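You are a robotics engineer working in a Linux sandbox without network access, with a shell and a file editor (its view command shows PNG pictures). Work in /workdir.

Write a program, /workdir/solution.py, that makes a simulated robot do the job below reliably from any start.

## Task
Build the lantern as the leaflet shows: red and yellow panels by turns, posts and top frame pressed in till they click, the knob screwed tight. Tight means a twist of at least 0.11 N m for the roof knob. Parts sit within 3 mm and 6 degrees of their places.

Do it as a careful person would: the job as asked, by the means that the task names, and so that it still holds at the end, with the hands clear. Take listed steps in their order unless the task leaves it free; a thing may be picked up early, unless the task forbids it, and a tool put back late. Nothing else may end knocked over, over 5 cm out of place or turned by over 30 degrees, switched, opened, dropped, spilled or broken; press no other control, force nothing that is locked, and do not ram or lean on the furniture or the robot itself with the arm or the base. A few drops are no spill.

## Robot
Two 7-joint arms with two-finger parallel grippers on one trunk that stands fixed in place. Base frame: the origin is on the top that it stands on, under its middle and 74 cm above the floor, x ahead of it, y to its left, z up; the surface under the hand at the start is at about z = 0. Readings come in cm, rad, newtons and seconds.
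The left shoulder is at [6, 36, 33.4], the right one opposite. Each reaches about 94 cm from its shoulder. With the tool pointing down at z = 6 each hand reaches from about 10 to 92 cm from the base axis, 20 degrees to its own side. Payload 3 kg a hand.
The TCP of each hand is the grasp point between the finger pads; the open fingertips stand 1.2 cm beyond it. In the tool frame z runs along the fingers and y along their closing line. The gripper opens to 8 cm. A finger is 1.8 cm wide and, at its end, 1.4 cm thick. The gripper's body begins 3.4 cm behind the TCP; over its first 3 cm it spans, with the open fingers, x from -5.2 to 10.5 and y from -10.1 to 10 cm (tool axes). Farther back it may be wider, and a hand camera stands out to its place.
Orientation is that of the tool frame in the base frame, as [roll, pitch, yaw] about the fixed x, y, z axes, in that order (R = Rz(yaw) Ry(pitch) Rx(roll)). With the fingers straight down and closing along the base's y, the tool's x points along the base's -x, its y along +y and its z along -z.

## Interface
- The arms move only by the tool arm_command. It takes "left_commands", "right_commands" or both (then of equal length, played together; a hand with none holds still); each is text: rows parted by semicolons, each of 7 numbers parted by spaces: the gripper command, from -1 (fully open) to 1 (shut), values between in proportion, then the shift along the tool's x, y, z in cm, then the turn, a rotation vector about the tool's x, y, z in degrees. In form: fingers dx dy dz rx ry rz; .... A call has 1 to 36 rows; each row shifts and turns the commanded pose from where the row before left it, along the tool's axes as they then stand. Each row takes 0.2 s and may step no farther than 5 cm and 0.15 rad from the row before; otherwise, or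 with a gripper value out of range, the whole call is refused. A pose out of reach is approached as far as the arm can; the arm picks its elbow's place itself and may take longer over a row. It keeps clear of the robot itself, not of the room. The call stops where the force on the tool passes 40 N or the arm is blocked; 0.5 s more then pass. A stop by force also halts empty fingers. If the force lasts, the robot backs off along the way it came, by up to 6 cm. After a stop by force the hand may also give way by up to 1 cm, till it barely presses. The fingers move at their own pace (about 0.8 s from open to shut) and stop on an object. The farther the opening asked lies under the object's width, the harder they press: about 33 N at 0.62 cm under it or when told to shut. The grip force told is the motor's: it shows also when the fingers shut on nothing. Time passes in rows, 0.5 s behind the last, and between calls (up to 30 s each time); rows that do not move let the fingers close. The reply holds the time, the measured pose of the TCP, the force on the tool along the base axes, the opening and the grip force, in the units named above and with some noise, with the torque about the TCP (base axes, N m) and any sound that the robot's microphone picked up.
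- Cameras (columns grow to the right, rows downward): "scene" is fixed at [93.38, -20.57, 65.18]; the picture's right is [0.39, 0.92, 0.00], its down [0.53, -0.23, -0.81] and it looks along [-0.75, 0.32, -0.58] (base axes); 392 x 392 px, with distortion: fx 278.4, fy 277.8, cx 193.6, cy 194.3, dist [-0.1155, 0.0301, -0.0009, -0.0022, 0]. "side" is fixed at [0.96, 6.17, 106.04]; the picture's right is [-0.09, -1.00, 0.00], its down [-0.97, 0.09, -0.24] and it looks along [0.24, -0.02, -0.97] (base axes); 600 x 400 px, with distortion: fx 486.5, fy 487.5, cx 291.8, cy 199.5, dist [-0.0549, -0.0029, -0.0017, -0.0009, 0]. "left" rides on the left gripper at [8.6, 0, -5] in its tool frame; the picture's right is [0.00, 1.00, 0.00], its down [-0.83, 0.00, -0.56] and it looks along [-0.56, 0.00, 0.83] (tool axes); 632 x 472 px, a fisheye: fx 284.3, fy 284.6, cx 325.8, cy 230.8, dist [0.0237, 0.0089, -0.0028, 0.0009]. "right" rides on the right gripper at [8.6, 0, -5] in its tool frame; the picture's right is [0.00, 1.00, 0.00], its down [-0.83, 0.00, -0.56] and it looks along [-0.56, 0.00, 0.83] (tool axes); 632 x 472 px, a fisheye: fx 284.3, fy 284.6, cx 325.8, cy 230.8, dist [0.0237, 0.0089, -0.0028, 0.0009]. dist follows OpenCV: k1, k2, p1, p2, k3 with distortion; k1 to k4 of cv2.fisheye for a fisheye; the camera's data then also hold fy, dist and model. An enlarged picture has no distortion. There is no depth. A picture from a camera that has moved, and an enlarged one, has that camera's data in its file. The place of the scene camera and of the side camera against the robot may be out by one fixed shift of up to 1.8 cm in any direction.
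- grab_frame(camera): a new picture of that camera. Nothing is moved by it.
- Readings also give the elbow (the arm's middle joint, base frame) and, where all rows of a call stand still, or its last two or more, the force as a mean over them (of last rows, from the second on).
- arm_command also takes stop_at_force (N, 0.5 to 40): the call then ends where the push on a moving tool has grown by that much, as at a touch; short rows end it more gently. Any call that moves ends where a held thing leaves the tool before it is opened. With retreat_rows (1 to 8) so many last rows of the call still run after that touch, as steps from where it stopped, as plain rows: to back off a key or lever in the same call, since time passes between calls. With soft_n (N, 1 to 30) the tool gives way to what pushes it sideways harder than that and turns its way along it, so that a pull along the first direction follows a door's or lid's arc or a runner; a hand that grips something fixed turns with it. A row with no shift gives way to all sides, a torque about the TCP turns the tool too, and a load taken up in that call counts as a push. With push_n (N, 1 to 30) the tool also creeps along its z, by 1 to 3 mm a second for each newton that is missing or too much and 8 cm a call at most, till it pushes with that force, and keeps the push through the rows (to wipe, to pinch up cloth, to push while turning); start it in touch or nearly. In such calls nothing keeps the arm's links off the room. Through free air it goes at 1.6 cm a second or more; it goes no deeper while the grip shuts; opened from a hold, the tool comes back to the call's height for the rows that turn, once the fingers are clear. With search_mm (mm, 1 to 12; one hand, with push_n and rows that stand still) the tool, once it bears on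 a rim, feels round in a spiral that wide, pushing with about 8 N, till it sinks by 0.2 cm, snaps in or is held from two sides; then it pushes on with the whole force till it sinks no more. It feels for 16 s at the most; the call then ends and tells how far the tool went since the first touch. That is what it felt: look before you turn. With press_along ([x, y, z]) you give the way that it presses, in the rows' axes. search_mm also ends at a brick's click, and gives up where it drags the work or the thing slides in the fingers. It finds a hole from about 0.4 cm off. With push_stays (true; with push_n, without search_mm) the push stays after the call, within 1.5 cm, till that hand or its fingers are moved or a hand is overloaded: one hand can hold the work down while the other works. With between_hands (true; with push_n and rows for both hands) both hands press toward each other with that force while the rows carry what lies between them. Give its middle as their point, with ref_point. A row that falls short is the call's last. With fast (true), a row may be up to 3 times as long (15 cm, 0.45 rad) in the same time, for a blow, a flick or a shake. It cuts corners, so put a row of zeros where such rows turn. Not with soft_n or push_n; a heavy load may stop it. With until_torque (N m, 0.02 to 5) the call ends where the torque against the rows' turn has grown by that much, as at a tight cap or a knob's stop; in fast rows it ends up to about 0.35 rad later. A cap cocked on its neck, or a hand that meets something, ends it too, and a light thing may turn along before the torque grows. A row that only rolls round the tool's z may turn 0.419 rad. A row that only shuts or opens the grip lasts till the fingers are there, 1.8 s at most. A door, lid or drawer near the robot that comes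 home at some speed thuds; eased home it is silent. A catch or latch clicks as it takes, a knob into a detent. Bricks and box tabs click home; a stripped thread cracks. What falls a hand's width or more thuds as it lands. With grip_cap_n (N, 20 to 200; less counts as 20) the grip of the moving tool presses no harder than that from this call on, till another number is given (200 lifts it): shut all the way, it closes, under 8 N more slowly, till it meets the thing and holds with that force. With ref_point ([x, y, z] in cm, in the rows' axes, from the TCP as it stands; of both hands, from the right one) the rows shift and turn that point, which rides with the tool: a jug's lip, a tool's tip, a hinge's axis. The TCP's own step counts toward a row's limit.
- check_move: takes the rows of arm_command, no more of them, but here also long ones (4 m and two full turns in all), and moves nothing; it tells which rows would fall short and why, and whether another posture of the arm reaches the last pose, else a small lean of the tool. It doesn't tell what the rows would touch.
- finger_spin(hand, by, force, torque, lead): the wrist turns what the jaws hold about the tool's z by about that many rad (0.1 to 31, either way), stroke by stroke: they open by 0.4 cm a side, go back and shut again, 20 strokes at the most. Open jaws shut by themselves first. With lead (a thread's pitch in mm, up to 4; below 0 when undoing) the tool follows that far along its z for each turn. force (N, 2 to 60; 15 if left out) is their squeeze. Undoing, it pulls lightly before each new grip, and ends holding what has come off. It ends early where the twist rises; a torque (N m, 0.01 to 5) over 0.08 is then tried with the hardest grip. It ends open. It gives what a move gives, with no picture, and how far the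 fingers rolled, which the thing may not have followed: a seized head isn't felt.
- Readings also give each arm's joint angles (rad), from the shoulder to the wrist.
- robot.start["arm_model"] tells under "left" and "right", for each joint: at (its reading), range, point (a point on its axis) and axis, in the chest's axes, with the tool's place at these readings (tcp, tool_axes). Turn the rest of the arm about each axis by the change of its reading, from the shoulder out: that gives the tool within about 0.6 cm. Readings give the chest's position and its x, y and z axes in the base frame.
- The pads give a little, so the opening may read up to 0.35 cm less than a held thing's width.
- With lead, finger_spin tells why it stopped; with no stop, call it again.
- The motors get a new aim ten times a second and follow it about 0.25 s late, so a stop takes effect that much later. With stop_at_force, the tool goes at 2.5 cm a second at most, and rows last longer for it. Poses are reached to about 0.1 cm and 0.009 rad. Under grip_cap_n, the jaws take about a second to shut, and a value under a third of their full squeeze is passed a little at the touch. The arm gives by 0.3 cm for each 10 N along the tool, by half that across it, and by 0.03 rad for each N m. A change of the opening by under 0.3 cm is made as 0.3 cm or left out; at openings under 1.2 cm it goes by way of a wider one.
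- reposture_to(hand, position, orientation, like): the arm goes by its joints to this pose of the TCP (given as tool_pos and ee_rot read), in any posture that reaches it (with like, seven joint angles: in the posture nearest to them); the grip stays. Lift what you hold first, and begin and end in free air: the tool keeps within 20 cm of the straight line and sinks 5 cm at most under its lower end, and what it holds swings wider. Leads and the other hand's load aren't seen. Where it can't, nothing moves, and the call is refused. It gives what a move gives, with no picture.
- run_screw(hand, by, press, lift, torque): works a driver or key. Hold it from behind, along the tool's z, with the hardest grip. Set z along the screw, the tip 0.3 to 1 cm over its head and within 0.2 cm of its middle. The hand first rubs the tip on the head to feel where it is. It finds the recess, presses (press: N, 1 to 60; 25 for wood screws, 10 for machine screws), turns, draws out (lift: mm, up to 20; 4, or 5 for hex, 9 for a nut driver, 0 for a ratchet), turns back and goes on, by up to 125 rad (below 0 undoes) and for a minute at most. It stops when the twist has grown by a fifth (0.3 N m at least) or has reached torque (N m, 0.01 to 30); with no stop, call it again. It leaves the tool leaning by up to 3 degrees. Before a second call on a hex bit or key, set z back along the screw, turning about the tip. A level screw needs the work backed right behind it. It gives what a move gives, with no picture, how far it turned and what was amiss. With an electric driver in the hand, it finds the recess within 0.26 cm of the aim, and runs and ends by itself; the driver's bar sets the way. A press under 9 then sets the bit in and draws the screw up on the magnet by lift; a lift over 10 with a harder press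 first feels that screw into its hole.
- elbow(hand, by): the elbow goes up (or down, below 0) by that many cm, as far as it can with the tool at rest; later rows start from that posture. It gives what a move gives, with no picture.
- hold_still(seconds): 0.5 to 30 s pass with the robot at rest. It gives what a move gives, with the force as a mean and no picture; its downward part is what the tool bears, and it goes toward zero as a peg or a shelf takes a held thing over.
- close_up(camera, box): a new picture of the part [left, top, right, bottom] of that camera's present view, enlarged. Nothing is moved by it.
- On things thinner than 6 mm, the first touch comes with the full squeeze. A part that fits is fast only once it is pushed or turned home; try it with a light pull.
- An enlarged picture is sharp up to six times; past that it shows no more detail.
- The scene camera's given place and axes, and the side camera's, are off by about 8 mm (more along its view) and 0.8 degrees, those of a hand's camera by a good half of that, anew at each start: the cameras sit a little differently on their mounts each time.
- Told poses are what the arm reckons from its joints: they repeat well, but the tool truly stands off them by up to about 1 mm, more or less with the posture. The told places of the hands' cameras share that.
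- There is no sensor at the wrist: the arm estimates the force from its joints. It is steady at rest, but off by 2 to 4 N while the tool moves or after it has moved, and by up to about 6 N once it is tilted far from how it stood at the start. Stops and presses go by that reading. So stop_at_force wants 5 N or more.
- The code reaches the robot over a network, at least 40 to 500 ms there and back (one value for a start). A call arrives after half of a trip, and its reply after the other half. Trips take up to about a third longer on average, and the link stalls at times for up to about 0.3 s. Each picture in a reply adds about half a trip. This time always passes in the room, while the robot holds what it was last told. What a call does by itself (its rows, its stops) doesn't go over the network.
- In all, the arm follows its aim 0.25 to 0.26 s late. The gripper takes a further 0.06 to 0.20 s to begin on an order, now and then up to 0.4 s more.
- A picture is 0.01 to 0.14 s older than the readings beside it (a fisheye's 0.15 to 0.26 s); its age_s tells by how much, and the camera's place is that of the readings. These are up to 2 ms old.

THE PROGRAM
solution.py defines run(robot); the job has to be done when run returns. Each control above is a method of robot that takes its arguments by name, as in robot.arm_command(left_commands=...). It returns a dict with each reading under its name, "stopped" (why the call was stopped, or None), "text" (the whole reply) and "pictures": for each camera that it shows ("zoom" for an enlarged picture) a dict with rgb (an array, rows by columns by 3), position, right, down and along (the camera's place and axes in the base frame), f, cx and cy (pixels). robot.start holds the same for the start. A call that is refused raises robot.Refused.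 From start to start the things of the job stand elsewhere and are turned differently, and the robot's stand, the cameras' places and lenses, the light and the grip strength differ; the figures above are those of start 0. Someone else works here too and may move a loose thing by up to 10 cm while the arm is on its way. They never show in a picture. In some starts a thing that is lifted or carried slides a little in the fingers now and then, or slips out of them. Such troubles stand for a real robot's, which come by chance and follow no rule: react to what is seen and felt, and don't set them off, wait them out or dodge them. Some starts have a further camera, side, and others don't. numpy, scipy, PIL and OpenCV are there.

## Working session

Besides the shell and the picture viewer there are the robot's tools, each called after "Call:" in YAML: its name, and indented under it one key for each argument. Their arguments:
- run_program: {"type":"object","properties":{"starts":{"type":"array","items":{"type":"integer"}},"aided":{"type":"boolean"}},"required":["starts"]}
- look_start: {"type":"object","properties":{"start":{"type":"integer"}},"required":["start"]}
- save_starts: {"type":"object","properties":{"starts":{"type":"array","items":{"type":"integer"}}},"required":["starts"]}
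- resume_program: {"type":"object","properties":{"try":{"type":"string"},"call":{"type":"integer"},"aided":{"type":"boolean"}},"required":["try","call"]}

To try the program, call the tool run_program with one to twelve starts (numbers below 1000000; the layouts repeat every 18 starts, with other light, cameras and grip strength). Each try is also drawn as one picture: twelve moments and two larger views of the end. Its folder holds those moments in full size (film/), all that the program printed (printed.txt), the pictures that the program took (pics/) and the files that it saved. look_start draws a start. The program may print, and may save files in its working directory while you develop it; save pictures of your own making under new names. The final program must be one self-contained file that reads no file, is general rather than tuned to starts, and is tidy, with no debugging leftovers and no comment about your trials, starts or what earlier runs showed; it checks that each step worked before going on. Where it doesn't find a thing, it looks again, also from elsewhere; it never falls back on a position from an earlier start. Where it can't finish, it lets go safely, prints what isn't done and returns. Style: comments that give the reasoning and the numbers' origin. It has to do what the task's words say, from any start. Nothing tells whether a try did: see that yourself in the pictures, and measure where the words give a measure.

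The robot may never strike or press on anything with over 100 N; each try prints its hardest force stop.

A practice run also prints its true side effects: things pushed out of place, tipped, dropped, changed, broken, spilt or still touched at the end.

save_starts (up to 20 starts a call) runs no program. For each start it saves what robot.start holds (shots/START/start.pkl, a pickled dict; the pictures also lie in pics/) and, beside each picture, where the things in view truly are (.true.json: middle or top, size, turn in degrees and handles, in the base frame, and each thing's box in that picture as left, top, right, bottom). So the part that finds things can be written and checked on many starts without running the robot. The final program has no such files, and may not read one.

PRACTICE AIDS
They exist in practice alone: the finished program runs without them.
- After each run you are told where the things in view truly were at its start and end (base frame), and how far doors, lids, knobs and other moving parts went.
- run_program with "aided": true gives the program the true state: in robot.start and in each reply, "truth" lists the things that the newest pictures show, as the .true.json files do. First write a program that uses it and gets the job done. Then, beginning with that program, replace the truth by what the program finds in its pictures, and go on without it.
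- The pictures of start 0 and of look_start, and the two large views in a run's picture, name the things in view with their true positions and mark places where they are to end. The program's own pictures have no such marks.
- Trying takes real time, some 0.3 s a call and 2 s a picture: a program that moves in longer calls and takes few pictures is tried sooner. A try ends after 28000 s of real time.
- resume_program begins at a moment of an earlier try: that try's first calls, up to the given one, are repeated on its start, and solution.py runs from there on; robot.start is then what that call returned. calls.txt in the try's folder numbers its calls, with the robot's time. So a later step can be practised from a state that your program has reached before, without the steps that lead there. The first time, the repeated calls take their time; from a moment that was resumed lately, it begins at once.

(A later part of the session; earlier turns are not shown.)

```bash
cd /workdir; cat src/4_finding.py
```

```text
# ------------------------------------------------------------------------------------------------
# Finding things by their colours
# ------------------------------------------------------------------------------------------------

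SEEN = 0.3          # colour score; a thing that is there scores from 0.35 (half hidden) to 0.9


def chroma(rgb):
    """Log ratios of red and blue to green, which light and shade leave alone."""
    return np.log(rgb[..., ::2] / rgb[..., 1:2])


def table_chroma(views):
    """The bare table's colour, against which a camera's colour cast is taken out. It is the
    commonest colour in front of the robot, at the table's height."""
    spots, found = lattice(np.arange(5, 60, 2), np.arange(-60, 61, 2), [0]), []
    for view in views:
        pixels = view.project(spots)
        found.append(chroma(sample(view.rgb, pixels[None])[0][view.usable(pixels)]))
    found = np.vstack(found)
    peers = [(length(found - colour) < 0.04).sum() * (colour[0] > colour[1]) for colour in found[::5]]
    typical = found[::5][np.argmax(peers)]
    return np.median(found[length(found - typical) < 0.08], axis=0)


def colour_maps(view, table):
    """For each colour a picture that runs from -1 (surely not) over 1 (it) to 2 (vividly it). The
    limits lie halfway between the measured colours of the parts, relative to the table's."""
    red, blue = np.moveaxis(chroma(view.rgb) - table.astype(np.float32), -1, 0)
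    cool = blue - red
    maps = {"blue": (cool - 0.42) / 0.12,
            "red": (red - 0.45) / 0.12,
            "brown": (0.13 - np.hypot(red - 0.25, blue + 0.16)) / 0.06,
            "gold": np.minimum(-blue - 0.33, 0.55 - red) / 0.1,
            "amber": (-blue - 0.14) / 0.08,
            "straw": (0.11 - np.hypot(red - 0.06, blue + 0.18)) / 0.05,
            "pale": np.minimum((cool - 0.05) / 0.04, (0.4 - cool) / 0.1)}
    rows, columns = np.indices(red.shape)
    usable = view.usable(np.dstack([columns, rows])) & ~covered(view, view.blockers)
    return {name: np.clip(value, -1, 2) * usable for name, value in maps.items()}


def covered(view, spheres):
    """The part of the picture that the spheres cover."""
    mask = np.zeros(view.rgb.shape[:2], np.uint8)
    rays = spheres[:, :3] - view.eye
    near = (unit(rays) @ view.pose[:3, 2] > 0.1) & (length(rays) > spheres[:, 3])
    radii = view.picture["f"] * (spheres[:, 3] + 0.4) / length(rays)
    for pixel, radius in zip(view.project(spheres[near, :3]), radii[near]):
        cv2.circle(mask, (int(pixel[0]), int(pixel[1])), int(1.1 * radius) + 1, 1, -1)
    return mask > 0


def around(point, radius=13):
    """The area in which a thing is sought first: it may have been moved by 10 cm."""
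    return [(middle - radius, middle + radius) for middle in point[:2]]


class Search:
    """Scores poses of one kind against the colours in some views.

    Where a known thing covers the picture nothing speaks against a pose, since the thing may hide
    it. Only a vivid colour speaks for it there, and none that the thing has itself."""

    def __init__(self, kind, views, known):
        self.kind, self.marks, self.layers = kind, kind.marks, []
        for view in views:
            maps = {colour: np.minimum(view.colours[colour], 1) for colour, _, _ in kind.marks}
            pieces = [(other, covered(view, moved_balls(pose, other.spheres)))
                      for thing in known if thing.kind is not TRAY for other, pose in thing.pieces]
            for colour, image in maps.items():
                for other, mask in sorted(pieces, key=lambda piece: colour in piece[0].colours):
                    image[mask] = np.maximum(view.colours[colour][mask] - 1, 0) * (colour not in other.colours)
            self.layers.append((view, maps))

    def agreements(self, poses):
        """For each group of marks, how well the views bear it out at each pose: from -1 to 1."""
        trusts = [np.minimum(1, 40 / length(poses[:, :3, 3] - view.eye)) ** 2 * self.kind.facing(poses, view.eye)
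                  for view, _ in self.layers]
        for colour, sign, points in self.marks:
            marks, total, weight = apply(poses, points), 0, 0.1
            for (view, maps), trust in zip(self.layers, trusts):
                value = sample(maps[colour], view.project(marks))
                total = total + trust * sign * value.mean(1)
                weight = weight + trust * (0.25 + 0.75 * (value != 0).mean(1))
            yield total / weight

    def scores(self, poses):
        """About 1 for a pose that all views confirm; 0 or less where there is nothing."""
        groups = list(self.agreements(poses.astype(np.float32)))
        # Bare table meets every "should not", so the worst group of marks counts for half.
        return (np.min(groups, axis=0) + np.mean(groups, axis=0)) / 2

    def refine(self, poses, sigma, rounds=7, brood=500):
        """The best pose near the given ones, by a random search that narrows, and its score."""
        for k in range(rounds):
            parents = poses[RANDOM.integers(len(poses), size=brood)]
            steps = RANDOM.normal(size=(brood, 6)) * sigma * 0.7 ** k
            children = parents.copy()
            children[:, :3, :3] = Rotation.from_rotvec(steps[:, 3:]).as_matrix() @ parents[:, :3, :3]
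            children[:, :3, 3] += steps[:, :3] + (parents - children)[:, :3, :3] @ self.kind.middle
            poses = np.vstack([poses, children])
            scores = self.scores(poses)
            poses = poses[np.argsort(-scores)[:10]]
        return poses[0], scores.max()

    def seeds(self, spots, rests, yaws=None):
        """For each rest pose in each direction: the 20 best of all spots for it, and their scores."""
        for rest in rests:
            period = self.kind.period if abs(rest[2, 2]) > 0.9 else 360
            for yaw in yaws or np.arange(0, max(period, 1), 15):
                poses = np.repeat([turn("z", yaw) @ self.kind.centred(rest)], len(spots), 0)
                poses[:, :3, 3] += spots
                scores = self.scores(poses)
                top = np.argsort(-scores)[:20]
                yield poses[top], scores[top]

    def best(self, spots, rests, yaws=None):
        poses, scores = map(np.concatenate, zip(*self.seeds(spots, rests, yaws)))
        size = np.ptp(self.kind.spheres[:, :2], axis=0).max()
        return self.refine(poses[np.argsort(-scores)[:20]], spread(0.4 + 0.03 * size, 0, 0, 8))


def patch_near(view, image, point, radius):
    """Pixels along the border of the main patches of a colour round a point, and their area in cm2."""
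    scale, centre = view.picture["f"] / length(point - view.eye), view.project(point)
    mask = cv2.morphologyEx((image > 0.2).astype(np.uint8), cv2.MORPH_OPEN, np.ones((3, 3)))
    borders = [border[:, 0] for border in cv2.findContours(mask, cv2.RETR_EXTERNAL, cv2.CHAIN_APPROX_NONE)[0]]
    areas = np.array([cv2.contourArea(border) / scale ** 2 * (length(border.mean(0) - centre) < radius * scale)
                      for border in borders] + [0])
    main = np.flatnonzero(areas > max(0.15, 0.2 * areas.max()))
    if not len(main):
        return None, 0
    border = np.vstack([borders[k] for k in main])
    return border[np.linspace(0, len(border) - 1, 24).astype(int)], areas[main].sum()


class CloseSearch(Search):
    """A search for a part whose place is roughly known, but which may lie anyhow.

    From some sides the marks beside a small part lie in front of it. So these are left out, and a
    pose has to account for the part's whole patch of colour instead."""

    def __init__(self, thing, views, table):
        kind = thing.kind
        super().__init__(kind, views, [other for other in table.things if other is not thing])
        self.table, self.guess = table, apply(thing.pose, kind.marks[0][2]).mean(0)
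        radius = 2 + 0.6 * np.ptp(kind.marks[0][2], axis=0).max()
        patches = [(view, *patch_near(view, maps[kind.marks[0][0]], self.guess, radius)) for view, maps in self.layers]
        largest = max(area for _, _, area in patches)
        self.borders = [(view, border) for view, border, area in patches if area > 0.15 * largest and kind.small]
        if self.borders:
            self.marks = kind.marks[:1]

    def agreements(self, poses):
        yield from super().agreements(poses)
        centres, misses = apply(poses, self.kind.spheres[:, :3]), []
        for view, border in self.borders:
            apart = cdist(view.project(centres).reshape(-1, 2), border).reshape(len(poses), -1, len(border))
            apart *= (length(centres - view.eye) / view.picture["f"])[..., None]
            misses.append(np.clip((apart - self.kind.spheres[:, 3:]).min(1), 0, 1.5).mean(1))
        if misses:
            yield 1 - 3 * np.mean(misses, axis=0)

    def askew(self, anchor):
        """The best poses that differ from one another, however turned: a part may lean on another thing."""
        poses = np.tile(np.eye(4), (3000, 1, 1))
        poses[:, :3, :3] = Rotation.random(len(poses), random_state=RANDOM).as_matrix()
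        poses[:, :3, 3] = anchor - apply(poses, self.marks[0][2]).mean(1)
        poses = poses[np.argsort(-self.scores(poses))]
        for _ in range(4):
            yield self.refine(poses[:1], spread(0.6, 0.6, 10, 10), 9, 200)
            alike = poses[:, :3, 2] @ poses[0, :3, 2] > 0.9
            poses = poses[~(alike & (np.abs(poses[:, :3, 1] @ poses[0, :3, 1]) > (0.9 if self.kind.period else -1)))]

    def candidates(self):
        """Likely poses, the best first, each with how far it may be off. Lying level counts for more."""
        def misses(point):
            return np.concatenate([point - self.guess]
                                  + [view.project(point) - border.mean(0) for view, border in self.borders])

        anchor = least_squares(misses, self.guess).x        # the point that shows in the middle of the patches
        seeds = list(self.seeds(self.table.spots(*around(anchor, 3.5), 0.5), self.kind.rests))
        top = max(scores[0] for _, scores in seeds)
        found = [(*self.refine(poses, spread(0.3, 0, 0, 4), 4, 100), spread(0.3, 0.08, 0.7, 5))
                 for poses, scores in seeds if scores[0] > top - 0.3]
        found += [(pose, score - 0.1, spread(0.4, 0.4, 5, 5)) for pose, score in self.askew(anchor)]
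        found.sort(key=lambda entry: -entry[1])
        return [(pose, sigma) for pose, score, sigma in found[:30] if score > found[0][1] - 0.2]


class Blot(Kind):
    """Just a bit of a kind's colour, at any height: that shows however the part has come to lie."""
    spheres = balls(np.zeros((1, 3)), 0.3)
    rests = [shift(0, 0, height) for height in (1, 2.5, 4, 6, 9, 13)]

    def __init__(self, kind):
        self.marks = [(kind.marks[0][0], 1, circle(0.25, 0, 3))]


class Thing:
    def __init__(self, kind, pose, known=False):
        self.kind, self.pose = kind, pose
        self.known = known          # its pose is known well enough to choose a grip
        self.set_down = 0           # how often it has been set down for a new grip
        self.stuck = 0              # how often no grip could move it
        self.failed = []            # the arms and tool poses with which it went wrong
        self.perch = None           # its place on the lantern, if it fell while over that

    @property
    def spheres(self):
        return moved_balls(self.pose, self.kind.spheres)

    @property
    def pieces(self):
        """The kinds and poses of the parts that it is made of."""
        return [(kind, self.pose @ seat) for kind, seat in getattr(self.kind, "parts", [(self.kind, STANDING)])]

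    @property
    def middle(self):
        return self.spheres[:, :3].mean(0)

    def fell_at(self, point):
        """Guesses that it lies under the point."""
        self.pose = self.kind.rests[:2][-1]
        self.pose = shift(*(point - self.middle)[:2]) @ self.pose

    def found_at(self, pose):
        """Of the upright poses that look alike, it takes the one that is turned the least."""
        if self.kind.period and pose[2, 2] > 0.9:
            turned = heading(pose[:3, 0]) - heading(self.pose[:3, 0])
            pose = pose @ turn("z", wrapped(turned, self.kind.period) - turned)
        self.pose = pose


class Table:
    """What is known to stand on the table."""
    AREA = (-8, 70), (-64, 64)      # as far as the arms can work

    def __init__(self):
        self.things, self.lantern = [], None
        self.stands = {POST: [], RED: [], YELLOW: []}     # the trays' sockets and slots
        self.racks = NO_BALLS                             # their walls, which are 1.6 cm high

    def of(self, kind):
        return [thing for thing in self.things if thing.kind is kind]

    def spheres(self, *without):
        return np.vstack([NO_BALLS] + [thing.spheres for thing in self.things if thing not in without])

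    def floor(self, points):
        """The height of the top under each point: the base, a tray's floor or the table."""
        heights = np.zeros(len(points))
        for tray in self.of(TRAY):
            heights[np.all(np.abs(apply(inverse(tray.pose), points)[:, :2]) < TRAY.half, 1)] = TRAY.floor
        if self.lantern in self.things:
            heights[length(points[:, :2] - self.lantern.pose[:2, 3]) < 6.8] = BASE.top
        return heights

    def spots(self, xs, ys, step):
        points = lattice(np.arange(*xs, step), np.arange(*ys, step), [0])
        return points + self.floor(points)[:, None] * UP

    def search(self, kind, views, *without):
        return Search(kind, views, [thing for thing in self.things if thing not in without])

    def find(self, kind, views, area=AREA, rests=None, yaws=None, without=()):
        """The likeliest pose of a thing of this kind, and its score."""
        step = np.clip(np.ptp(kind.marks[0][2], axis=0).max() / 7, 0.5 if kind is CANDLE else 0.9, 2.5)
        spots = self.spots(*area, step) * [1, 1, not isinstance(kind, (Tray, Lantern))]
        return self.search(kind, views, *without).best(spots, rests or kind.rests, yaws)

    def seek(self, thing, views, area):
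        """Moves the thing's pose to where it shows best; returns whether it shows well enough."""
        pose, score = self.find(thing.kind, views, area, without=[thing])
        note("seek", thing.kind.name, describe(pose), score)  #DEV
        if thing.kind.small and score < 0.45:
            blot, strength = self.find(Blot(thing.kind), views, area, without=[thing])
            note("  blot", describe(blot), strength)  #DEV
            if strength > 0.55:
                marks = apply(pose, thing.kind.marks[0][2])
                pose, score = shift(*(blot[:3, 3] - marks.mean(0))) @ pose, strength
        if score > SEEN:
            thing.found_at(pose)
        return score > SEEN

    def read_racks(self, views):
        """Each tray has a row of six places, 4.2 cm apart, along one of its long sides."""
        def rows(offset):
            return [np.array([tray.pose @ shift(4.2 * (k - 2.5), side * offset, TRAY.floor) @ turn("z", 90)
                              for k in range(6)]) for tray in self.of(TRAY) for side in (-1, 1)]

        search = self.search(POST, views)
        sockets = max(rows(10.75), key=lambda row: search.scores(row).sum())
        self.things += [Thing(POST, pose, known=True) for pose in sockets]
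        searches = self.search(RED, views), self.search(YELLOW, views)
        slots = max(rows(9.75), key=lambda row: np.maximum(*(s.scores(row) for s in searches)).sum())
        # Only a panel's top shows past its neighbours, and only where it is seen from the side.
        votes, tops = np.zeros(6), apply(slots, lattice([-1.4, -0.7, 0.7, 1.4], [0], [8.5, 9.2, 9.9]))
        for view in views:
            sight = tops.mean(1) - view.eye
            facing = np.abs(unit(sight) @ slots[0][:3, 1]) * (40 / length(sight)) ** 2
            redness = np.minimum(view.colours["red"], 1) - np.minimum(view.colours["straw"], 1)
            votes += facing * sample(redness, view.project(tops)).mean(1)
        self.things += [Thing(RED if vote > np.median(votes) else YELLOW, pose, known=True)
                        for pose, vote in zip(slots, votes)]
        self.racks = balls(np.vstack([*apply(sockets, UP[None]), *apply(slots, SLOT.spheres[:, :3])]), 0.7)
        slots = list(slots)
        self.stands = {POST: list(sockets), RED: slots, YELLOW: slots}

    def is_stand(self, kind, pose):
        """Whether a part with this pose stands in a socket or slot of a tray."""
        stands = self.stands.get(kind, ())
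        return pose[2, 2] > 0.97 and any(length(stand[:3, 3] - pose[:3, 3]) < 1.2 for stand in stands)

    def racked(self, thing):
        return self.is_stand(thing.kind, thing.pose)

    def remember_stand(self, thing):
        """A part measured in its rack shows exactly where that socket or slot is."""
        stands = self.stands[thing.kind]
        mouth = apply(thing.pose, 1.5 * UP[None])[0]
        nearest = np.argmin([length(stand[:3, 3] - mouth) for stand in stands])
        stands[nearest] = shift(*mouth[:2], thing.pose[2, 3]) @ turn("z", heading(thing.pose[:3, 0]))
```

```bash
cd /workdir; sed -n 400,760p src/7_job.py
```

```text
                # These hide the lantern under them, so it is sighted past their side.
                hover = self.planner.aside(arm, raised(hover, 2), (15 + 2 * attempt) * hover[:3, 1], thing)
            elif way.seat is not None:
                # A panel's dark foot shows against the table, but not against the slot and the posts.
                outward = 4 * (way.width < 0.5) * unit((way.goal - lantern.pose)[:3, 3] * [1, 1, 0])
                hover = self.planner.overlooking(arm, shift(*outward) @ hover, RED.fitting.hover - kind.fitting.hover)
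            self.carry(thing, hover)
            self.held = way = way._replace(hold=self.eyes.sight_hold(arm, thing, way.hold, doubtful))
            self.check_hold(thing)
            load = moved_balls(arm.pose @ way.hold, kind.spheres)
            if way.seat is None:
                if isinstance(kind, Panel) and self.table.is_stand(kind, way.goal):
                    self.held = way._replace(goal=self.eyes.sight_slot(arm, thing, way.goal, load))
                return
            self.eyes.sight_lantern(arm, thing, load)
            self.held = way._replace(goal=lantern.pose @ way.seat)
            if lantern.known:
                return
        raise Setback("the lantern can't be made out")

    def lower(self, thing, offsets):
        """Lowers the part by feel and presses it home; returns whether it got there. Each time
        that it meets the rim instead, it is lifted and tried at the next offset."""
        way, fitting, clicks = self.held, thing.kind.fitting, self.link.clicks
        arm, aimed = way.arm, way.goal @ inverse(way.hold)
        depth = fitting.depth if way.seat is not None else 1.6 * self.table.is_stand(thing.kind, way.goal)

        def above():
            self.check_hold(thing)
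            return arm.pose[2, 3] - aimed[2, 3]

        def home():
            if way.seat is None:
                return above() < 0.6
            return self.link.clicks > clicks if fitting.clicks else abs(above()) < min(0.3, 0.6 * fitting.depth)

        if length(arm.pose[:2, 3] - aimed[:2, 3]) > 1.5:
            arm.follow([raised(aimed, above())])
        if fitting.hover > depth + 3:
            arm.settle(raised(aimed, fitting.hover - 0.5), 0.05)
        for offset in offsets:
            tool = shift(*way.goal[:3, :3] @ offset) @ aimed
            if not arm.follow([raised(tool, depth + 0.4)], stop_at_force=8):
                arm.settle(raised(tool, depth + 0.4))
                arm.follow([raised(tool, -0.8)], stop_at_force=8)
            note(" touch", above(), offset[:2], step_between(tool, arm.pose)[:2], arm.reading("contact_force"))  #DEV
            if not home() and -0.3 < above() < depth - 0.12:
                # It has found the chamfer, so a firm push can only bring it home.
                arm.follow([raised(arm.pose, -above() - 1.5)], stop_at_force=fitting.force)
                arm.rest()
                note(" pressed", above(), step_between(tool, arm.pose)[:2], arm.reading("contact_force"), self.link.clicks)  #DEV
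            if home() or not 0.1 < above() < depth + 0.6:
                break
            arm.follow([raised(arm.pose, depth + 1.0 - above())])
        return home()

    def put(self, thing, seats):
        """Brings the held part to its goal and lets go. The offsets that it tries are steps of about
        the play that the parts have; a panel has the least of it across its faces."""
        kind = thing.kind
        for misses, along in enumerate((0, 0, 0.15, -0.15)):
            self.aim(thing, doubtful=misses % 2 == 1)
            if not self.planner.still_fits(thing, self.held):
                self.held = self.planner.choose_again(thing, self.held, seats) or self.held
                self.aim(thing)
            if isinstance(kind, Panel):
                offsets = lattice([along], [0, 0.13, -0.13, 0.26, -0.26], [0])
            else:
                offsets = [np.zeros(3), *circle(0.13 + 0.05 * misses, 0, 4, 45 * misses)]
            # A first miss on the lantern, which is measured afresh, more likely comes from a slide.
            if self.lower(thing, offsets if misses or self.held.seat is None else offsets[:1]):
                break
        else:
            raise Setback(f"the {kind.name} doesn't go in")
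        way = self.held
        if way.seat is not None and kind is KNOB:
            way = self.screw(thing, way)
        thing.pose = way.goal
        self.let_go(way)
        if way.seat is None:
            thing.known = self.table.racked(thing)
            thing.set_down += 1
        else:
            if not kind.fitting.clicks and kind is not KNOB:
                self.verify(thing, way)
            self.table.things.remove(thing)
            self.table.lantern.kind = Lantern((*self.table.lantern.kind.parts, (kind, way.seat)))

    def let_go(self, way):
        arm, self.held = way.arm, None
        if way.width < 0.5:
            # A panel tips over against its slot's wall from 1.6 degrees on. Jaws that open by only
            # 0.16 cm a side keep it under that till it has come to rest.
            arm.set_width(0.62)
            self.link.call("hold_still", seconds=1)
            arm.follow([raised(arm.pose, height) for height in np.arange(0.5, 3.1, 0.5)])
        else:
            arm.set_width(min(OPEN, way.width + 2 * FINGER_ROOM))
            arm.follow([raised(arm.pose, 3)], stop_at_force=12)
        arm.fingers = -1.0 if way.width > 2 else arm.fingers
        arm.follow([raised(arm.pose, LOOK_DISTANCE - 3)])

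    def verify(self, thing, way):
        """Looks whether a part that doesn't click sits in its place; a panel shows only from the side."""
        arm, look = way.arm, way.arm.pose
        arm.fingers = -1.0
        for missed in range(3):
            if missed or isinstance(thing.kind, Panel):
                arm.follow([self.planner.aside(arm, look, (5 + 2 * missed) * look[:3, 1], thing)])
            arm.rest()
            if self.eyes.sight_seated(arm, thing):
                return
        # It was felt to go home, so it counts as out only if it shows somewhere else.
        thing.known = False
        if self.eyes.locate(thing) and length(thing.middle - Thing(thing.kind, way.goal).middle) > 1.5:
            raise Setback(f"the {thing.kind.name} hasn't stayed in its place")

    def regrip(self, thing, way, sunk):
        """Lets go of the knob, rolls back, and takes it again right on its axis."""
        arm = way.arm
        arm.set_width(way.width + 0.8)
        arm.follow([raised(arm.pose, 1.5)])      # half of that only takes the push off
        arm.roll(arm.roll_room() - STROKE)
        thing.pose = shift(*thing.pose[:2, 3], way.goal[2, 3] - sunk)
        pose, fit = self.eyes.measure(KNOB, thing.pose, [self.eyes.zoom(arm, thing.spheres)],
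                                      spread(0.15, 0.03, 0.05, 0.05), thing)
        if fit.share > 0.6:
            thing.pose = pose
        # The jaws creep down as they push; from this height their tips stay clear of the roof.
        tool = shift(*thing.pose[:3, 3] + 1.8 * UP) @ downward(heading(-arm.pose[:3, 0]))
        arm.follow([tool])
        arm.settle(tool, 0.05)
        arm.set_width(0)
        note(" regrip", describe(arm.pose), arm.width, describe(pose), fit.share)  #DEV
        if abs(arm.width - way.width) > 0.3:
            raise Unfinished("the knob isn't between the fingers")

    def screw(self, thing, way):
        """Turns the knob down its thread, stroke by stroke; returns the way with its new seat.

        The lantern weighs only 4 N. It would turn along from 0.15 N m on, and rocking it by half a
        degree tips the panels in their slots. So the hand presses it down and gives way sideways.
        The torque reading is noisy and now and then ends a stroke for nothing, so the knob counts
        as home only when three more strokes meet the same twist at once, or six if that is early."""
        arm, turned, firm = way.arm, 0.0, 0
        arm.roll(0, pause=5, push_n=10, soft_n=GIVE, press_along=[float(v) for v in -arm.pose[2, :3]])
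        note(" pushed", describe(arm.pose), describe(arm.pose @ way.hold), describe(way.goal), arm.reading("contact_force"))  #DEV
        thing.pose = way.goal
        for stroke in range(45):
            if not stroke or arm.roll_room() < 30:
                self.regrip(thing, way, THREAD_DEPTH * min(1.0, turned / THREAD_TURN))
            # The hand overshoots a stop and springs back with a jolt, so it comes to the seat slowly.
            left = THREAD_TURN - 120 - turned
            degrees, pace = (min(left, STROKE), 7) if left > 10 else (64, 2)
            gained, stopped = arm.roll(min(degrees, arm.roll_room()), pace, 3,
                                       push_n=PUSH, soft_n=GIVE, until_torque=TWIST)
            note(" stroke", gained, turned, stopped, describe(arm.pose), arm.reading("wrist_torque"), arm.reading("contact_force"), arm.width)  #DEV
            turned += gained
            firm = firm + 1 if stopped and gained < 12 else int(stopped)
            if firm > (3 if turned > THREAD_TURN - 80 else 6):
                break
        else:
            raise Unfinished("the knob doesn't get tight")
        # A last pull, which needs no sensing: squeezing with 22 N, the jaws slip at about 0.29 N m.
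        arm.roll(15, 2, 3, push_n=15, soft_n=GIVE, grip_cap_n=22)
        note(" pulled", describe(arm.pose), arm.reading("wrist_torque"), arm.reading("contact_force"), arm.width)  #DEV
        seat = raised(way.seat, -THREAD_DEPTH)
        return way._replace(seat=seat, goal=self.table.lantern.pose @ seat)

    def put_back(self, thing):
        """Frees the hand by the way that is surest to be open: back to where the part came from."""
        self.held = self.held._replace(goal=thing.pose, seat=None)
        try:
            self.put(thing, [])
        except Setback:
            if self.held:
                thing.pose = self.set_down()

    def set_down(self):
        """Lets go of the held part where it first touches, straight below; returns its pose there."""
        way = self.held
        way.arm.follow([raised(way.arm.pose, -way.arm.pose[2, 3])], stop_at_force=6)
        pose = way.arm.pose @ way.hold
        self.let_go(way)
        return pose

    def move(self, thing, seats):
        """Moves the thing into one of the seats, or else to a place that allows a better grip.
        Returns False if there is no way to take it."""
        way = None
        try:
            for stray in (self.table.lantern, thing):
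                if not stray.known and not self.eyes.locate(stray):
                    raise Unfinished(f"the {stray.kind.name} can't be found")
            way = self.planner.choose(thing, seats)
            if way is None:
                thing.known = False
                return False
            self.pick(thing, way)
            self.put(thing, seats)
        except Setback as setback:
            print(f"Trying again: {setback}.")
            note("SETBACK", setback)  #DEV
            if self.held:
                self.put_back(thing)
            if way:
                thing.failed.append((way.arm, way.tool))
            thing.known = False
        return True

    def drag(self, thing):
        """Draws a fallen part toward the open, with the shut fingertips on it. Returns False if
        there is no way to do that."""
        plan = thing.pose[2, 2] < 0.97 and self.planner.choose_drag(thing)
        if not plan:
            return False
        arm, tool, step = plan
        arm.fingers = -1.0
        self.planner.go(arm, backed(tool, LOOK_DISTANCE))
        arm.set_width(0)
        if not arm.follow([raised(tool, 2)], stop_at_force=6):
            arm.follow([raised(tool, -1.5)], stop_at_force=5)
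        note(" drag touch", describe(arm.pose), step_between(tool, arm.pose)[:3], arm.reading("contact_force"))  #DEV
        start = arm.pose
        arm.follow([shift(*step) @ start], push_n=5, press_along=[float(v) for v in -start[2, :3]], stop_at_force=12)
        note(" dragged", describe(arm.pose), step_between(start, arm.pose)[:3], arm.reading("contact_force"))  #DEV
        thing.pose = shift(*(arm.pose - start)[:2, 3] / 2) @ thing.pose       # it may not have followed all the way
        arm.follow([raised(arm.pose, 2), backed(raised(arm.pose, 2), LOOK_DISTANCE - 2)])
        arm.fingers, thing.known = -1.0, False
        return True

    def make_room(self, thing):
        """For a part that no grip can move: drags it out or, every third time, clears away what is in its way."""
        occupant = self.planner.at_rack_end(thing)
        if occupant and self.move(occupant, []):
            return
        if thing.stuck % 3 and self.drag(thing):
            return
        for _ in range(2):      # what is in its way may be hemmed in too
            thing = self.planner.in_the_way(thing)
            note("in the way", thing and thing.kind.name, thing and describe(thing.pose))  #DEV
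            if thing is None or self.move(thing, []) or self.drag(thing):
                return

    def next_part(self, kind):
        """A fallen part comes first. If no grip can move it, it waits for the others, which may be
        what hems it in, unless it lies by the lantern. Taking the farthest of those in a rack
        first frees its far places for those that need a new grip."""
        def urgency(thing):
            waits = thing.stuck == 1 and length((thing.middle - self.table.lantern.middle)[:2]) > 13
            return not waits, not self.table.racked(thing) or thing.set_down > 0, thing.pose[0, 3]

        return max(self.table.of(kind), key=urgency)

    def install(self, kind, seats):
        """Puts one more part of this kind into one of the seats."""
        free = [seat for seat in seats if not self.table.lantern.kind.has(kind, seat)]
        for _ in range(20):
            thing = self.next_part(kind)
            note("=====", kind.name, describe(thing.pose), self.link.readings["clock"], "call", self.link.count); checkpoint(self); _LAST["on"] = kind in (FRAME, ROOF, KNOB)  #DEV
            if not self.move(thing, free):
                thing.stuck += 1
                try:
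                    if self.next_part(kind) is thing:
                        self.make_room(thing)
                except Setback as setback:
                    print(f"Trying again: {setback}.")
            if thing not in self.table.things:
                return
        raise Unfinished(f"the {kind.name} couldn't be put in")

    def nudge(self, slot, leans_in, firmness):
        """Sets a leaning panel upright with a fingertip; each step of firmness is about 0.05 cm.

        It stays up only if it is pushed a degree or two past upright, which levers its foot off the
        slot's wall. One that leans inward can't be pulled. But if it is bent in a little farther
        and let go suddenly, it springs over to the outside, and the next round takes it from there."""
        # A fingertip reaches about 0.07 cm, or 0.7 degrees, farther than the hand's boxes have it.
        arm, tool = self.planner.go_to_nudge(slot, 7.5 + 0.4 * firmness if leans_in else 0.2 + 0.5 * firmness)
        inward = (self.table.lantern.pose @ slot)[:3, 1]
        near, clear = (tool @ shift(0, 0, -gap / (tool[:3, 2] @ inward)) for gap in (1.2, 0.5))
        arm.follow([near], stop_at_force=10)
        arm.follow(np.linspace(near, tool, 6), stop_at_force=10)
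        for _ in range(2):
            if (tool - arm.pose)[:3, 3] @ inward > 0.04:
                arm.follow([tool], stop_at_force=10)
        note("  pushed", 0 + leans_in, firmness, (arm.pose - tool)[:3, 3] @ inward, step_between(tool, arm.pose), arm.reading("contact_force"))  #DEV
        if leans_in:
            arm.snatch(RUN_UP - 2)
        else:
            arm.follow(np.linspace(arm.pose, clear, 12)[1:])       # slowly, or it would swing back out
        arm.follow([tool @ shift(0, 0, -RUN_UP)])

    def straighten(self):
        """The panels stand loose in their slots, and the work on the knob jogs them. One that has
        tipped leans by 5 degrees, with its middle 0.43 cm out of place; the 0.3 cm that are allowed
        are reached at 3.3 degrees. Returns how many panels aren't known to be within that."""
        firmness, last, left = Counter(), {}, len(SLOTS)
        for rounds_left in reversed(range(14)):
            try:
                if not self.table.lantern.known and not self.eyes.locate(self.table.lantern):
                    break
                leans = self.eyes.sight_leans()
            except Setback as setback:
                print(f"Looking again: {setback}.")
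                continue
            # An outward lean is easy to mend, so less of it is let pass.
            leaning = {k: lean > 0 for k, lean in leans.items() if not -2.4 < lean < 2.8}
            note("LEANING", {k: float(v) for k, v in leans.items()})  #DEV
            left = len(SLOTS) - len(leans) + len(leaning)
            if not leaning or not rounds_left:
                break
            for k, leans_in in leaning.items():
                if k in last:
                    # Its last nudge was too weak if it leans as before, and too firm if the other way.
                    before = last.pop(k)
                    firmness[k, before] += 1 if before == leans_in else -1
                try:
                    self.nudge(SLOTS[k], leans_in, min(firmness[k, leans_in], 5))
                    last[k] = leans_in
                except Setback as setback:
                    print(f"Trying again: {setback}.")
        return left

    def survey(self):
        for _ in range(4):
            try:
                return self.eyes.survey()
            except Setback as setback:
                print(f"Looking again: {setback}.")
                note("SETBACK", setback)  #DEV
        raise Unfinished("the parts can't be made out")

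    def missing(self):
        """The names of the parts that aren't in yet."""
        built = self.table.lantern.kind if self.table.lantern else Lantern()
        return [kind.name for kind, seats in STEPS for seat in seats if not built.has(kind, seat)]

    def finish(self):
        """Sets down whatever is still held, and takes both hands away."""
        if self.held:
            self.set_down()
        try:
            self.planner.use(None)
        except Setback as setback:
            print(f"The hands stay where they are: {setback}.")


def run(robot):
    builder = Builder(robot)
    try:
        builder.survey()
        for kind, seats in STEPS:
            for _ in seats:
                builder.install(kind, seats)
        left = builder.straighten()
        print(f"The lantern is built, but {left} of its panels may lean." if left else "The lantern is built.")
    except (Unfinished, robot.Refused) as reason:
        print(f"Stopped: {reason}. Not put in: {', '.join(builder.missing())}.")
    builder.finish()
```

```bash
cd /workdir; cat src/3_kinds.py
```

```text
# ------------------------------------------------------------------------------------------------
# The things on the table. All sizes were measured in enlarged pictures. Each thing's frame has its
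# origin in the middle of its foot, z up, and x through a corner or along the width.
# ------------------------------------------------------------------------------------------------

def band(radius, low, high, eye, contrast):
    """The two borders of a painted band round a cylinder, on the side that faces the eye."""
    facing = circle(1, 0, 24) @ unit(eye * [1, 1, 0]) > 0.4
    return joined([chosen(ring(radius, height, contrast, 24)._replace(across=np.tile(way * UP, (24, 1))), facing)
                   for height, way in ((low, -1), (high, 1))])


def discs(radii, height, size):
    """Rings of spheres that fill a flat round body."""
    return np.vstack([balls(circle(r, height, max(1, int(4.5 * r / size))), size) for r in radii])


def column(radius, low, high):
    return balls(lattice([0], [0], np.linspace(low, high, 2 + int((high - low) / radius))), radius)


def rectangle(half_x, half_y, height, count):
    run = np.linspace(-1, 1, count)
    return np.vstack([lattice(run * half_x, [-half_y, half_y], [height]),
                      lattice([-half_x, half_x], run * half_y, [height])])


def lying(axis_height, slope=0.0):
    """The rest pose of a round part on its side, its foot's middle at the given height."""
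    return shift(0, 0, axis_height) @ turn("y", 90 + slope)


def upside_down(height):
    return shift(0, 0, height) @ turn("y", 180)


STANDING = np.eye(4)
ALL_ROUND = tuple(range(0, 360, 15))

# A place to take a part: a frame on it with y along the closing line, the part's width there, the
# turns of that frame about the part's axis that are as good, and how much the grip is disliked.
Grip = namedtuple("Grip", "frame width spins cost")

# How a part goes home: how far it sinks from the first touch, the height above its seat from which
# it is aimed, the push (N), and whether it clicks.
Fitting = namedtuple("Fitting", "depth hover force clicks")


def grips(heights, width, spins=ALL_ROUND, cost=0.0):
    """The first height is the best. Higher ones hold less deep, but keep the hand farther from what is below."""
    return [Grip(shift(0, 0, height), width, spins, cost + np.clip(2 * (height - heights[0]), 0, 3)
                 + 0.3 * max(0, heights[0] - height)) for height in heights]


class Kind:
    """marks: (colour, +1 or -1, points) where a colour should or should not show.
    colours: all that it shows, so that no other thing is found in it.
    rests: the poses in which it can lie on a flat top. period: its symmetry about z (0: round).
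    twins: turns that leave its colours where they are, so that only its edges tell them apart.
    spare_grips: further places to take it once it has fallen."""
    colours = ("red", "brown", "gold", "amber", "straw")
    rests, twins, spare_grips = (STANDING,), (), []
    period = 0
    signed = True       # whether its edges have a known bright side

    @property
    def middle(self):
        return self.spheres[:, :3].mean(0)

    @property
    def small(self):
        """Small parts may land in any of several ways."""
        return len(self.rests) > 1

    def centred(self, rest):
        """The rest pose with the part's middle over the origin."""
        return shift(*-apply(rest, self.middle[None])[0, :2]) @ rest

    def outline(self, eye):
        """The edges that show from the eye, all in the kind's own frame."""
        raise NotImplementedError

    def facing(self, poses, eyes):
        """How well it shows from the eye: 1, or down to 0 for a flat thing that is seen edge-on."""
        return 1.0


class Tray(Kind):
    name, period = "tray", 180
    half, floor = (14.0, 14.25), 0.6
    marks = [("blue", 1, np.vstack([rectangle(13.5, 13.75, 0.9, 7), rectangle(11.5, 11.75, 0.6, 4)])),
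             ("blue", -1, rectangle(14.7, 14.95, 0.9, 7))]
    spheres = balls(rectangle(13.8, 14.05, 1.15, 41), 0.4)


class Leaflet(Kind):
    """The board leans back at 57 degrees. Its frame lies under its top edge, x toward its back."""
    name, period = "leaflet", 360
    board = shift(-17.2) @ turn("y", -57)
    marks = [("pale", 1, apply(board, np.vstack([lattice([0.8, 30.7], np.linspace(-20, 20, 7), [0]),
                                                 lattice(np.linspace(3, 28, 5), [-20.3, 20.3], [0])]))),
             ("pale", -1, apply(board, np.vstack([lattice([-1.2], np.linspace(-20, 20, 9), [0]),
                                                  lattice([1, 4, 7], [-23, 23], [0])])))]
    spheres = balls(np.vstack([apply(board, lattice(np.linspace(1, 30.5, 15), np.linspace(-20, 20, 19), [-0.8])),
                               lattice(np.arange(-15, 2, 2.2), np.linspace(-20, 20, 19), [-1.0])]), 1.5)


class Base(Kind):
    name, period, colours = "base", 60, ("brown", "amber")
    top = 2.4
    marks = [("brown", 1, np.vstack([circle(3.8, 2.4, 6), circle(7.2, 2.2, 6), circle(6.2, 2.2, 6, 30)])),
             ("brown", -1, np.vstack([circle(9.6, 0.6, 6), circle(8.4, 0.6, 6, 30)])),
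             ("blue", -1, circle(3.2, 2.4, 6, 30))]
    spheres = discs([3.5, 5.4, 7.0], 1.2, 1.15)
    # The dark insides of the holes and slots begin below the 0.15 cm chamfers.
    openings = sixfold(moved_edges(shift(6), ring(0.41, 2.25, OFF_DARK, 12)),
                       *(moved_edges(turn("z", 30), line([5.196 + 0.18 * side, -1.9, 2.25],
                                                         [5.196 + 0.18 * side, 1.9, 2.25],
                                                         [side, 0, 0], OFF_DARK, 7)) for side in (-1, 1)))

    def outline(self, eye):
        return joined([self.openings, silhouette([(8.5, 0), (8.5, 1.1), (7.85, 1.11), (7.85, 2.3)], eye, OFF_WARM,
                                                 hexagon=True)])


class Holder(Kind):
    name, rests, twins = "candle holder", (STANDING, lying(2.25)), (upside_down(2.8),)
    marks = [("gold", 1, np.vstack([circle(1.9, 2.5, 8), circle(1.9, 0.3, 8)])),
             ("gold", -1, np.vstack([circle(3.4, 1.4, 10)]))]
    spheres = np.vstack([discs([1.55], z, 0.7) for z in (0.7, 1.4, 2.1)])
    # The fingertips have to stay above the base, so the low grips serve only to move or turn it.
    grips = grips([2.6, 1.4, 0.4], 4.5) + grips([3.0], 4.5, cost=2.2)
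    fitting = Fitting(1.2, 3.5, 10, False)

    def outline(self, eye):
        outside = silhouette([(2.15, 0), (2.25, 0.1), (2.25, 2.8)], eye, OFF_GOLD)
        return joined([outside, ring(1.89, 2.7, OFF_DARK, 30)]) if eye[2] > 4 else outside


class Candle(Kind):
    name, rests, signed = "candle", (STANDING, lying(1.8)), False
    # The body hardly differs from the table in colour, so the small flame has to give it away.
    marks = [("amber", 1, lattice([0], [0], [5.5, 5.9])),
             ("amber", -1, np.vstack([circle(1.4, 5.0, 8), circle(1.2, 1.0, 4)]))]
    spheres = np.vstack([discs([1.1], z, 0.7) for z in (0.7, 1.8, 3.0, 4.1)] + [column(0.45, 5.2, 6.6)])
    grips, spare_grips = grips([4.05, 4.6], 3.6), grips([2.5, 1.0], 3.6, cost=1.0)
    fitting = Fitting(2.5, 5.5, 12, False)

    def outline(self, eye):
        return silhouette([(1.7, 0), (1.8, 0.1), (1.8, 5.0)], eye, (-0.4, 0.2, 1.2))


class Post(Kind):
    name, rests, twins = "post", (STANDING, lying(0.6)), (upside_down(12.4),)
    marks = [("red", 1, lattice([0], [0], np.linspace(2.6, 9.6, 8))),
             ("red", -1, np.vstack([circle(1.3, z, 4) for z in (3, 6, 9)])),
             ("red", -1, lattice([0], [0], [0.3, 11.9]))]
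    spheres = np.vstack([column(0.6, 1.8, 10.6), column(0.4, 0.4, 1.0), column(0.3, 11.4, 11.8)])
    grips, spare_grips = grips([9.4, 10.0, 10.6], 1.2), grips([7.5, 5.0, 2.2], 1.2, cost=2.0)
    fitting = Fitting(1.2, 4.2, 22, True)   # it snaps at 13 to 15 N

    def outline(self, eye):
        whole = silhouette([(0.6, 1.2), (0.6, 11.2), (0.3, 11.21), (0.3, 11.85), (0.15, 12.1)], eye, OFF_RED)
        return joined([whole._replace(contrast=np.where(whole.points[:, 2:] > 11.205, OFF_GOLD, OFF_RED)),
                       band(0.62, 1.75, 2.1, eye, ONTO_RED), band(0.62, 10.25, 10.6, eye, ONTO_RED)])


class Panel(Kind):
    period = 180
    rests, twins = (STANDING, lying(0.15) @ turn("z", 90), lying(2.2)), (upside_down(12.1),)
    spheres = balls(lattice(np.linspace(-1.85, 1.85, 6), [0], np.linspace(0.35, 10.65, 15)), 0.35)
    # Only a grip on its faces fits between the posts. It is aimed from above their tops.
    spare_grips = (grips([6.5, 4.0, 1.5], 0.3, (0, 180), 2.0)
                   + grips([8.3, 7.0, 5.5, 4.0, 2.5, 1.0], 4.4, (90, 270), 3.0))
    grips = grips([8.9, 9.6, 10.3], 0.3, (0, 180)) + grips([9.6, 10.3, 11.0], 4.4, (90, 270), 2.0)
    fitting = Fitting(1.2, 15.0, 12, False)

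    def __init__(self, name, colour):
        self.name = name
        self.marks = [(colour, 1, lattice([-1.4, 1.4], [0], np.linspace(2.2, 9.9, 6))),
                      (colour, -1, np.vstack([lattice([-2.6, 2.6], [0], [3, 6, 9]),
                                              lattice([-1, 1], [0], [0.6, 11.5])]))]

    def facing(self, poses, eyes):
        sight = unit(eyes - poses[..., :3, 3] - 5.5 * poses[..., :3, 2])
        return np.clip((np.abs((sight * poses[..., :3, 1]).sum(-1)) - 0.1) / 0.25, 0, 1)

    def outline(self, eye):
        if abs(eye[1]) > 1.5:
            # The painted field in its dark rim shows the same whatever stands behind the panel.
            # The rim is wider at the foot, which tells the two ends apart.
            y, onto_rim = 0.15 * np.sign(eye[1]), (-0.8, -0.2, 0.0)
            foot = y * np.sign(eye[2])
            return joined([line([x, y, 1.8], [x, y, 10.4], [x, 0, 0], onto_rim, 20) for x in (-1.94, 1.94)]
                          + [line([-1.6, y, 1.45], [1.6, y, 1.45], -UP, onto_rim, 10),
                             line([-1.6, y, 10.72], [1.6, y, 10.72], UP, onto_rim, 10),
                             line([-1.8, foot, 0], [1.8, foot, 0], -UP, OFF_DARK_RIM, 14)])
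        # Held by its faces, it shows its own hand's camera only the near side of its rim.
        x = 2.2 * np.sign(eye[0])
        return joined([line([x, y, 0.3], [x, y, 10.7], [0, y, 0], OFF_DARK_RIM, 18) for y in (-0.15, 0.15)]
                      + [line([x, -0.05, 0], [x, 0.05, 0], -UP, OFF_DARK_RIM, 10)])


class Slot(Kind):
    """An empty place in the panels' rack, in the frame of a panel that stands in it."""
    name = "slot"
    spheres = balls(lattice(range(-2, 3), [0], [1]), 0.7)

    def outline(self, eye):
        return joined([line([-2.1, y, 1.6], [2.1, y, 1.6], [0, y, 0], OFF_DARK, 10) for y in (-0.2, 0.2)]
                      + [line([x, -0.1, 1.6], [x, 0.1, 1.6], [x, 0, 0], OFF_DARK, 4) for x in (-2.3, 2.3)]
                      + [line([x, -0.4, 1.6], [x, 0.4, 1.6], [-x, 0, 0], OFF_DARK, 4) for x in (-2.6, 2.6)])


class Frame(Kind):
    name, period, colours = "top frame", 60, ("brown", "gold", "amber")
    marks = [("brown", 1, np.vstack([circle(6.9, 0.8, 6), circle(5.5, 0.8, 6, 30)])),
             ("brown", -1, np.vstack([circle(8.6, 0.6, 6), circle(7.6, 0.6, 6, 30)])),
             ("brown", -1, circle(3.1, 0.7, 6, 30))]
    spheres = np.vstack([balls(sixfold(*(line([r, 0, 0.6], [r * 0.58, r * 0.72, 0.6], UP, UP, 6) for r in (5.7, 6.9)),
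                                       line([1.6, 0, 0.6], [4.8, 0, 0.6], UP, UP, 4)).points, 0.6),
                         column(1.1, 1.1, 2.2), column(0.3, 3.4, 6.5)])
    grips, fitting = grips([3.7], 2.2), Fitting(1.0, 3.0, 35, True)
    holes = sixfold(moved_edges(shift(6), ring(0.35, 1.2, OFF_DARK, 12)))

    def outline(self, eye):
        return joined([self.holes, silhouette([(7.6, 0), (7.6, 1.2)], eye, OFF_WARM, hexagon=True),
                       silhouette([(0.3, 3.6), (0.3, 6.8)], eye, OFF_GOLD)])


class Roof(Kind):
    name = "roof"
    marks = [("red", 1, np.vstack([circle(7.4, 0.6, 10), circle(4.0, 1.5, 6)])),
             ("red", -1, circle(9.6, 0.3, 12))]
    spheres = np.vstack([discs([r], z, size) for r, z, size in
                         ((8.0, 0.3, 0.5), (7.0, 0.2, 0.6), (5.8, 0.3, 0.7), (4.4, 0.6, 0.9), (2.6, 1.0, 1.3),
                          (0.8, 2.6, 0.7), (0.8, 3.9, 0.7))])
    grips, fitting = grips([4.6], 3.0), Fitting(3.0, 7.5, 15, False)

    def outline(self, eye):
        return joined([silhouette([(8.6, 0), (8.6, 0.35)], eye, OFF_WARM), ring(0.35, 4.6, OFF_DARK, 16),
                       silhouette([(1.5, 3.2), (1.5, 4.6)], eye, (0.3, -1.0, 0.6))])      # gold on red


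class Knob(Kind):
    name, rests = "knob", (STANDING, lying(1.28))
    profile = [(0.86, 0), (1.28, 0.3), (1.28, 1.6), (0.5, 2.33), (0.75, 2.75), (0.63, 3.23), (0.02, 3.8)]
    marks = [("gold", 1, np.vstack([circle(0.9, 0.5, 4), circle(0.9, 1.4, 4, 45), lattice([0], [0], [2.4, 2.8, 3.2])])),
             ("gold", -1, np.vstack([circle(2.1, 1.0, 6), circle(1.4, 3.0, 6), lattice([0], [0], [-0.8, 4.4])]))]
    spheres = np.vstack([discs([0.68], z, 0.6) for z in (0.6, 1.3)] + [column(0.7, 2.4, 3.0)])
    # A lying knob can also be taken from foot to tip, where its sides can't be reached.
    grips = grips([1.45, 1.9], 2.55) + [Grip(shift(0, 0, 1.9) @ turn("y", -90) @ turn("z", yaw), 3.8, (0,), 3.0)
                                        for yaw in (-90, 90)]
    fitting = Fitting(0.36, 2.5, 6, False)

    def outline(self, eye):
        return silhouette(self.profile, eye, OFF_GOLD)


TRAY, LEAFLET, BASE, HOLDER, CANDLE, POST = Tray(), Leaflet(), Base(), Holder(), Candle(), Post()
RED, YELLOW = Panel("red panel", "red"), Panel("yellow panel", "straw")
SLOT, FRAME, ROOF, KNOB = Slot(), Frame(), Roof(), Knob()

# The parts in the leaflet's order, with their seats on the base. A slot's y points inward, and the
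# knob's seat is where its thread starts.
HOLES = [turn("z", 60 * k) @ shift(6, 0, 1.2) for k in range(6)]
SLOTS = [turn("z", 30 + 60 * k) @ shift(5.196, 0, 1.2) @ turn("z", 90) for k in range(6)]
STEPS = [(HOLDER, [shift(0, 0, 1.2)]), (CANDLE, [shift(0, 0, 1.5)]), (POST, HOLES), (RED, SLOTS[0::2]),
         (YELLOW, SLOTS[1::2]), (FRAME, [shift(0, 0, 12.4)]), (ROOF, [shift(0, 0, 13.6)]),
         (KNOB, [shift(0, 0, 18.81)])]


class Upper(Kind):
    """A part whose foot is hidden up to some height."""

    def __init__(self, kind, height):
        self.kind, self.height, self.name, self.signed = kind, height, kind.name, kind.signed

    def outline(self, eye):
        whole = self.kind.outline(eye)
        return chosen(whole, whole.points[:, 2] >= self.height)


class Lantern(Kind):
    """The lantern as far as it is built; its parts are (kind, seat) pairs, the base first."""
    name, period = "lantern", 60

    def __init__(self, parts=((BASE, STANDING),)):
        self.parts = parts
        self.spheres = np.vstack([moved_balls(seat, kind.spheres) for kind, seat in parts])
        # Seen from above, the highest of the wide parts hides all under it.
        top, seat = [part for part in parts if part[0] in (BASE, FRAME, ROOF)][-1]
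        self.marks = [(colour, sign, apply(seat, points)) for colour, sign, points in top.marks]
        self.shown = [(top, seat)]
        if top is BASE:
            # Against the red panels, only the posts' tops stand out.
            post = Upper(POST, 9.0) if parts[-1][0] in (RED, YELLOW) else POST
            self.shown += [(post, seat) for kind, seat in parts if kind is POST]

    def has(self, kind, seat):
        return any(other is kind and length(place[:3, 3] - seat[:3, 3]) < 1 for other, place in self.parts)

    def without(self, seat):
        return Lantern([part for part in self.parts if length(part[1][:3, 3] - seat[:3, 3]) > 1])

    def outline(self, eye):
        return joined([moved_edges(seat, kind.outline(apply(inverse(seat), eye[None])[0]))
                       for kind, seat in self.shown])


class Flank(Lantern):
    """What shows of the finished lantern from the side, and has no play."""

    def __init__(self, parts):
        super().__init__(parts)
        self.shown = [part for part in parts if part[0] in (BASE, POST)]


def lean_shown(view, panel, blockers):
    """How far a panel in the finished lantern leans inward, or None if the picture doesn't tell.

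    Posts and frame crowd its edges, so all leans are tried for the one that puts the long sides
    of its painted field on the plainest step from bright to dark."""
    leans, slides, heights = np.arange(-6, 6.1, 0.25), np.arange(-0.21, 0.22, 0.03), np.linspace(1.8, 10.4, 30)
    poses = np.array([[panel @ shift(slide) @ turn("x", -lean) for slide in slides] for lean in leans])

    def sides(outside):
        return apply(poses, lattice([-1.94 - outside, 1.94 + outside], [-0.15], heights))

    def red(outside):
        return sample(view.rgb, view.project(sides(outside)).reshape(-1, 60, 2))[..., 0].reshape(*poses.shape[:2], 60)

    field, rim = np.minimum(red(-0.16), red(-0.08)), np.maximum(red(0.08), red(0.16))
    seen = np.array([view.sees(points, blockers) & view.inside(view.project(points))
                     for points in sides(0.08)[:, len(slides) // 2]])
    scores = (np.clip((field - rim) / np.median(field), 0, 0.5) * seen[:, None]).sum(2).max(1)
    best = np.argmax(scores)
    note("   scan", leans[best], scores[best], scores[np.abs(leans - leans[best]) >= 2].max() / scores[best], seen[best].sum(), "TRUE", true_lean(view, panel))  #DEV
    plain = scores[best] > 7 and scores[np.abs(leans - leans[best]) >= 2].max() < 0.87 * scores[best]
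    return leans[best] if plain else None
```

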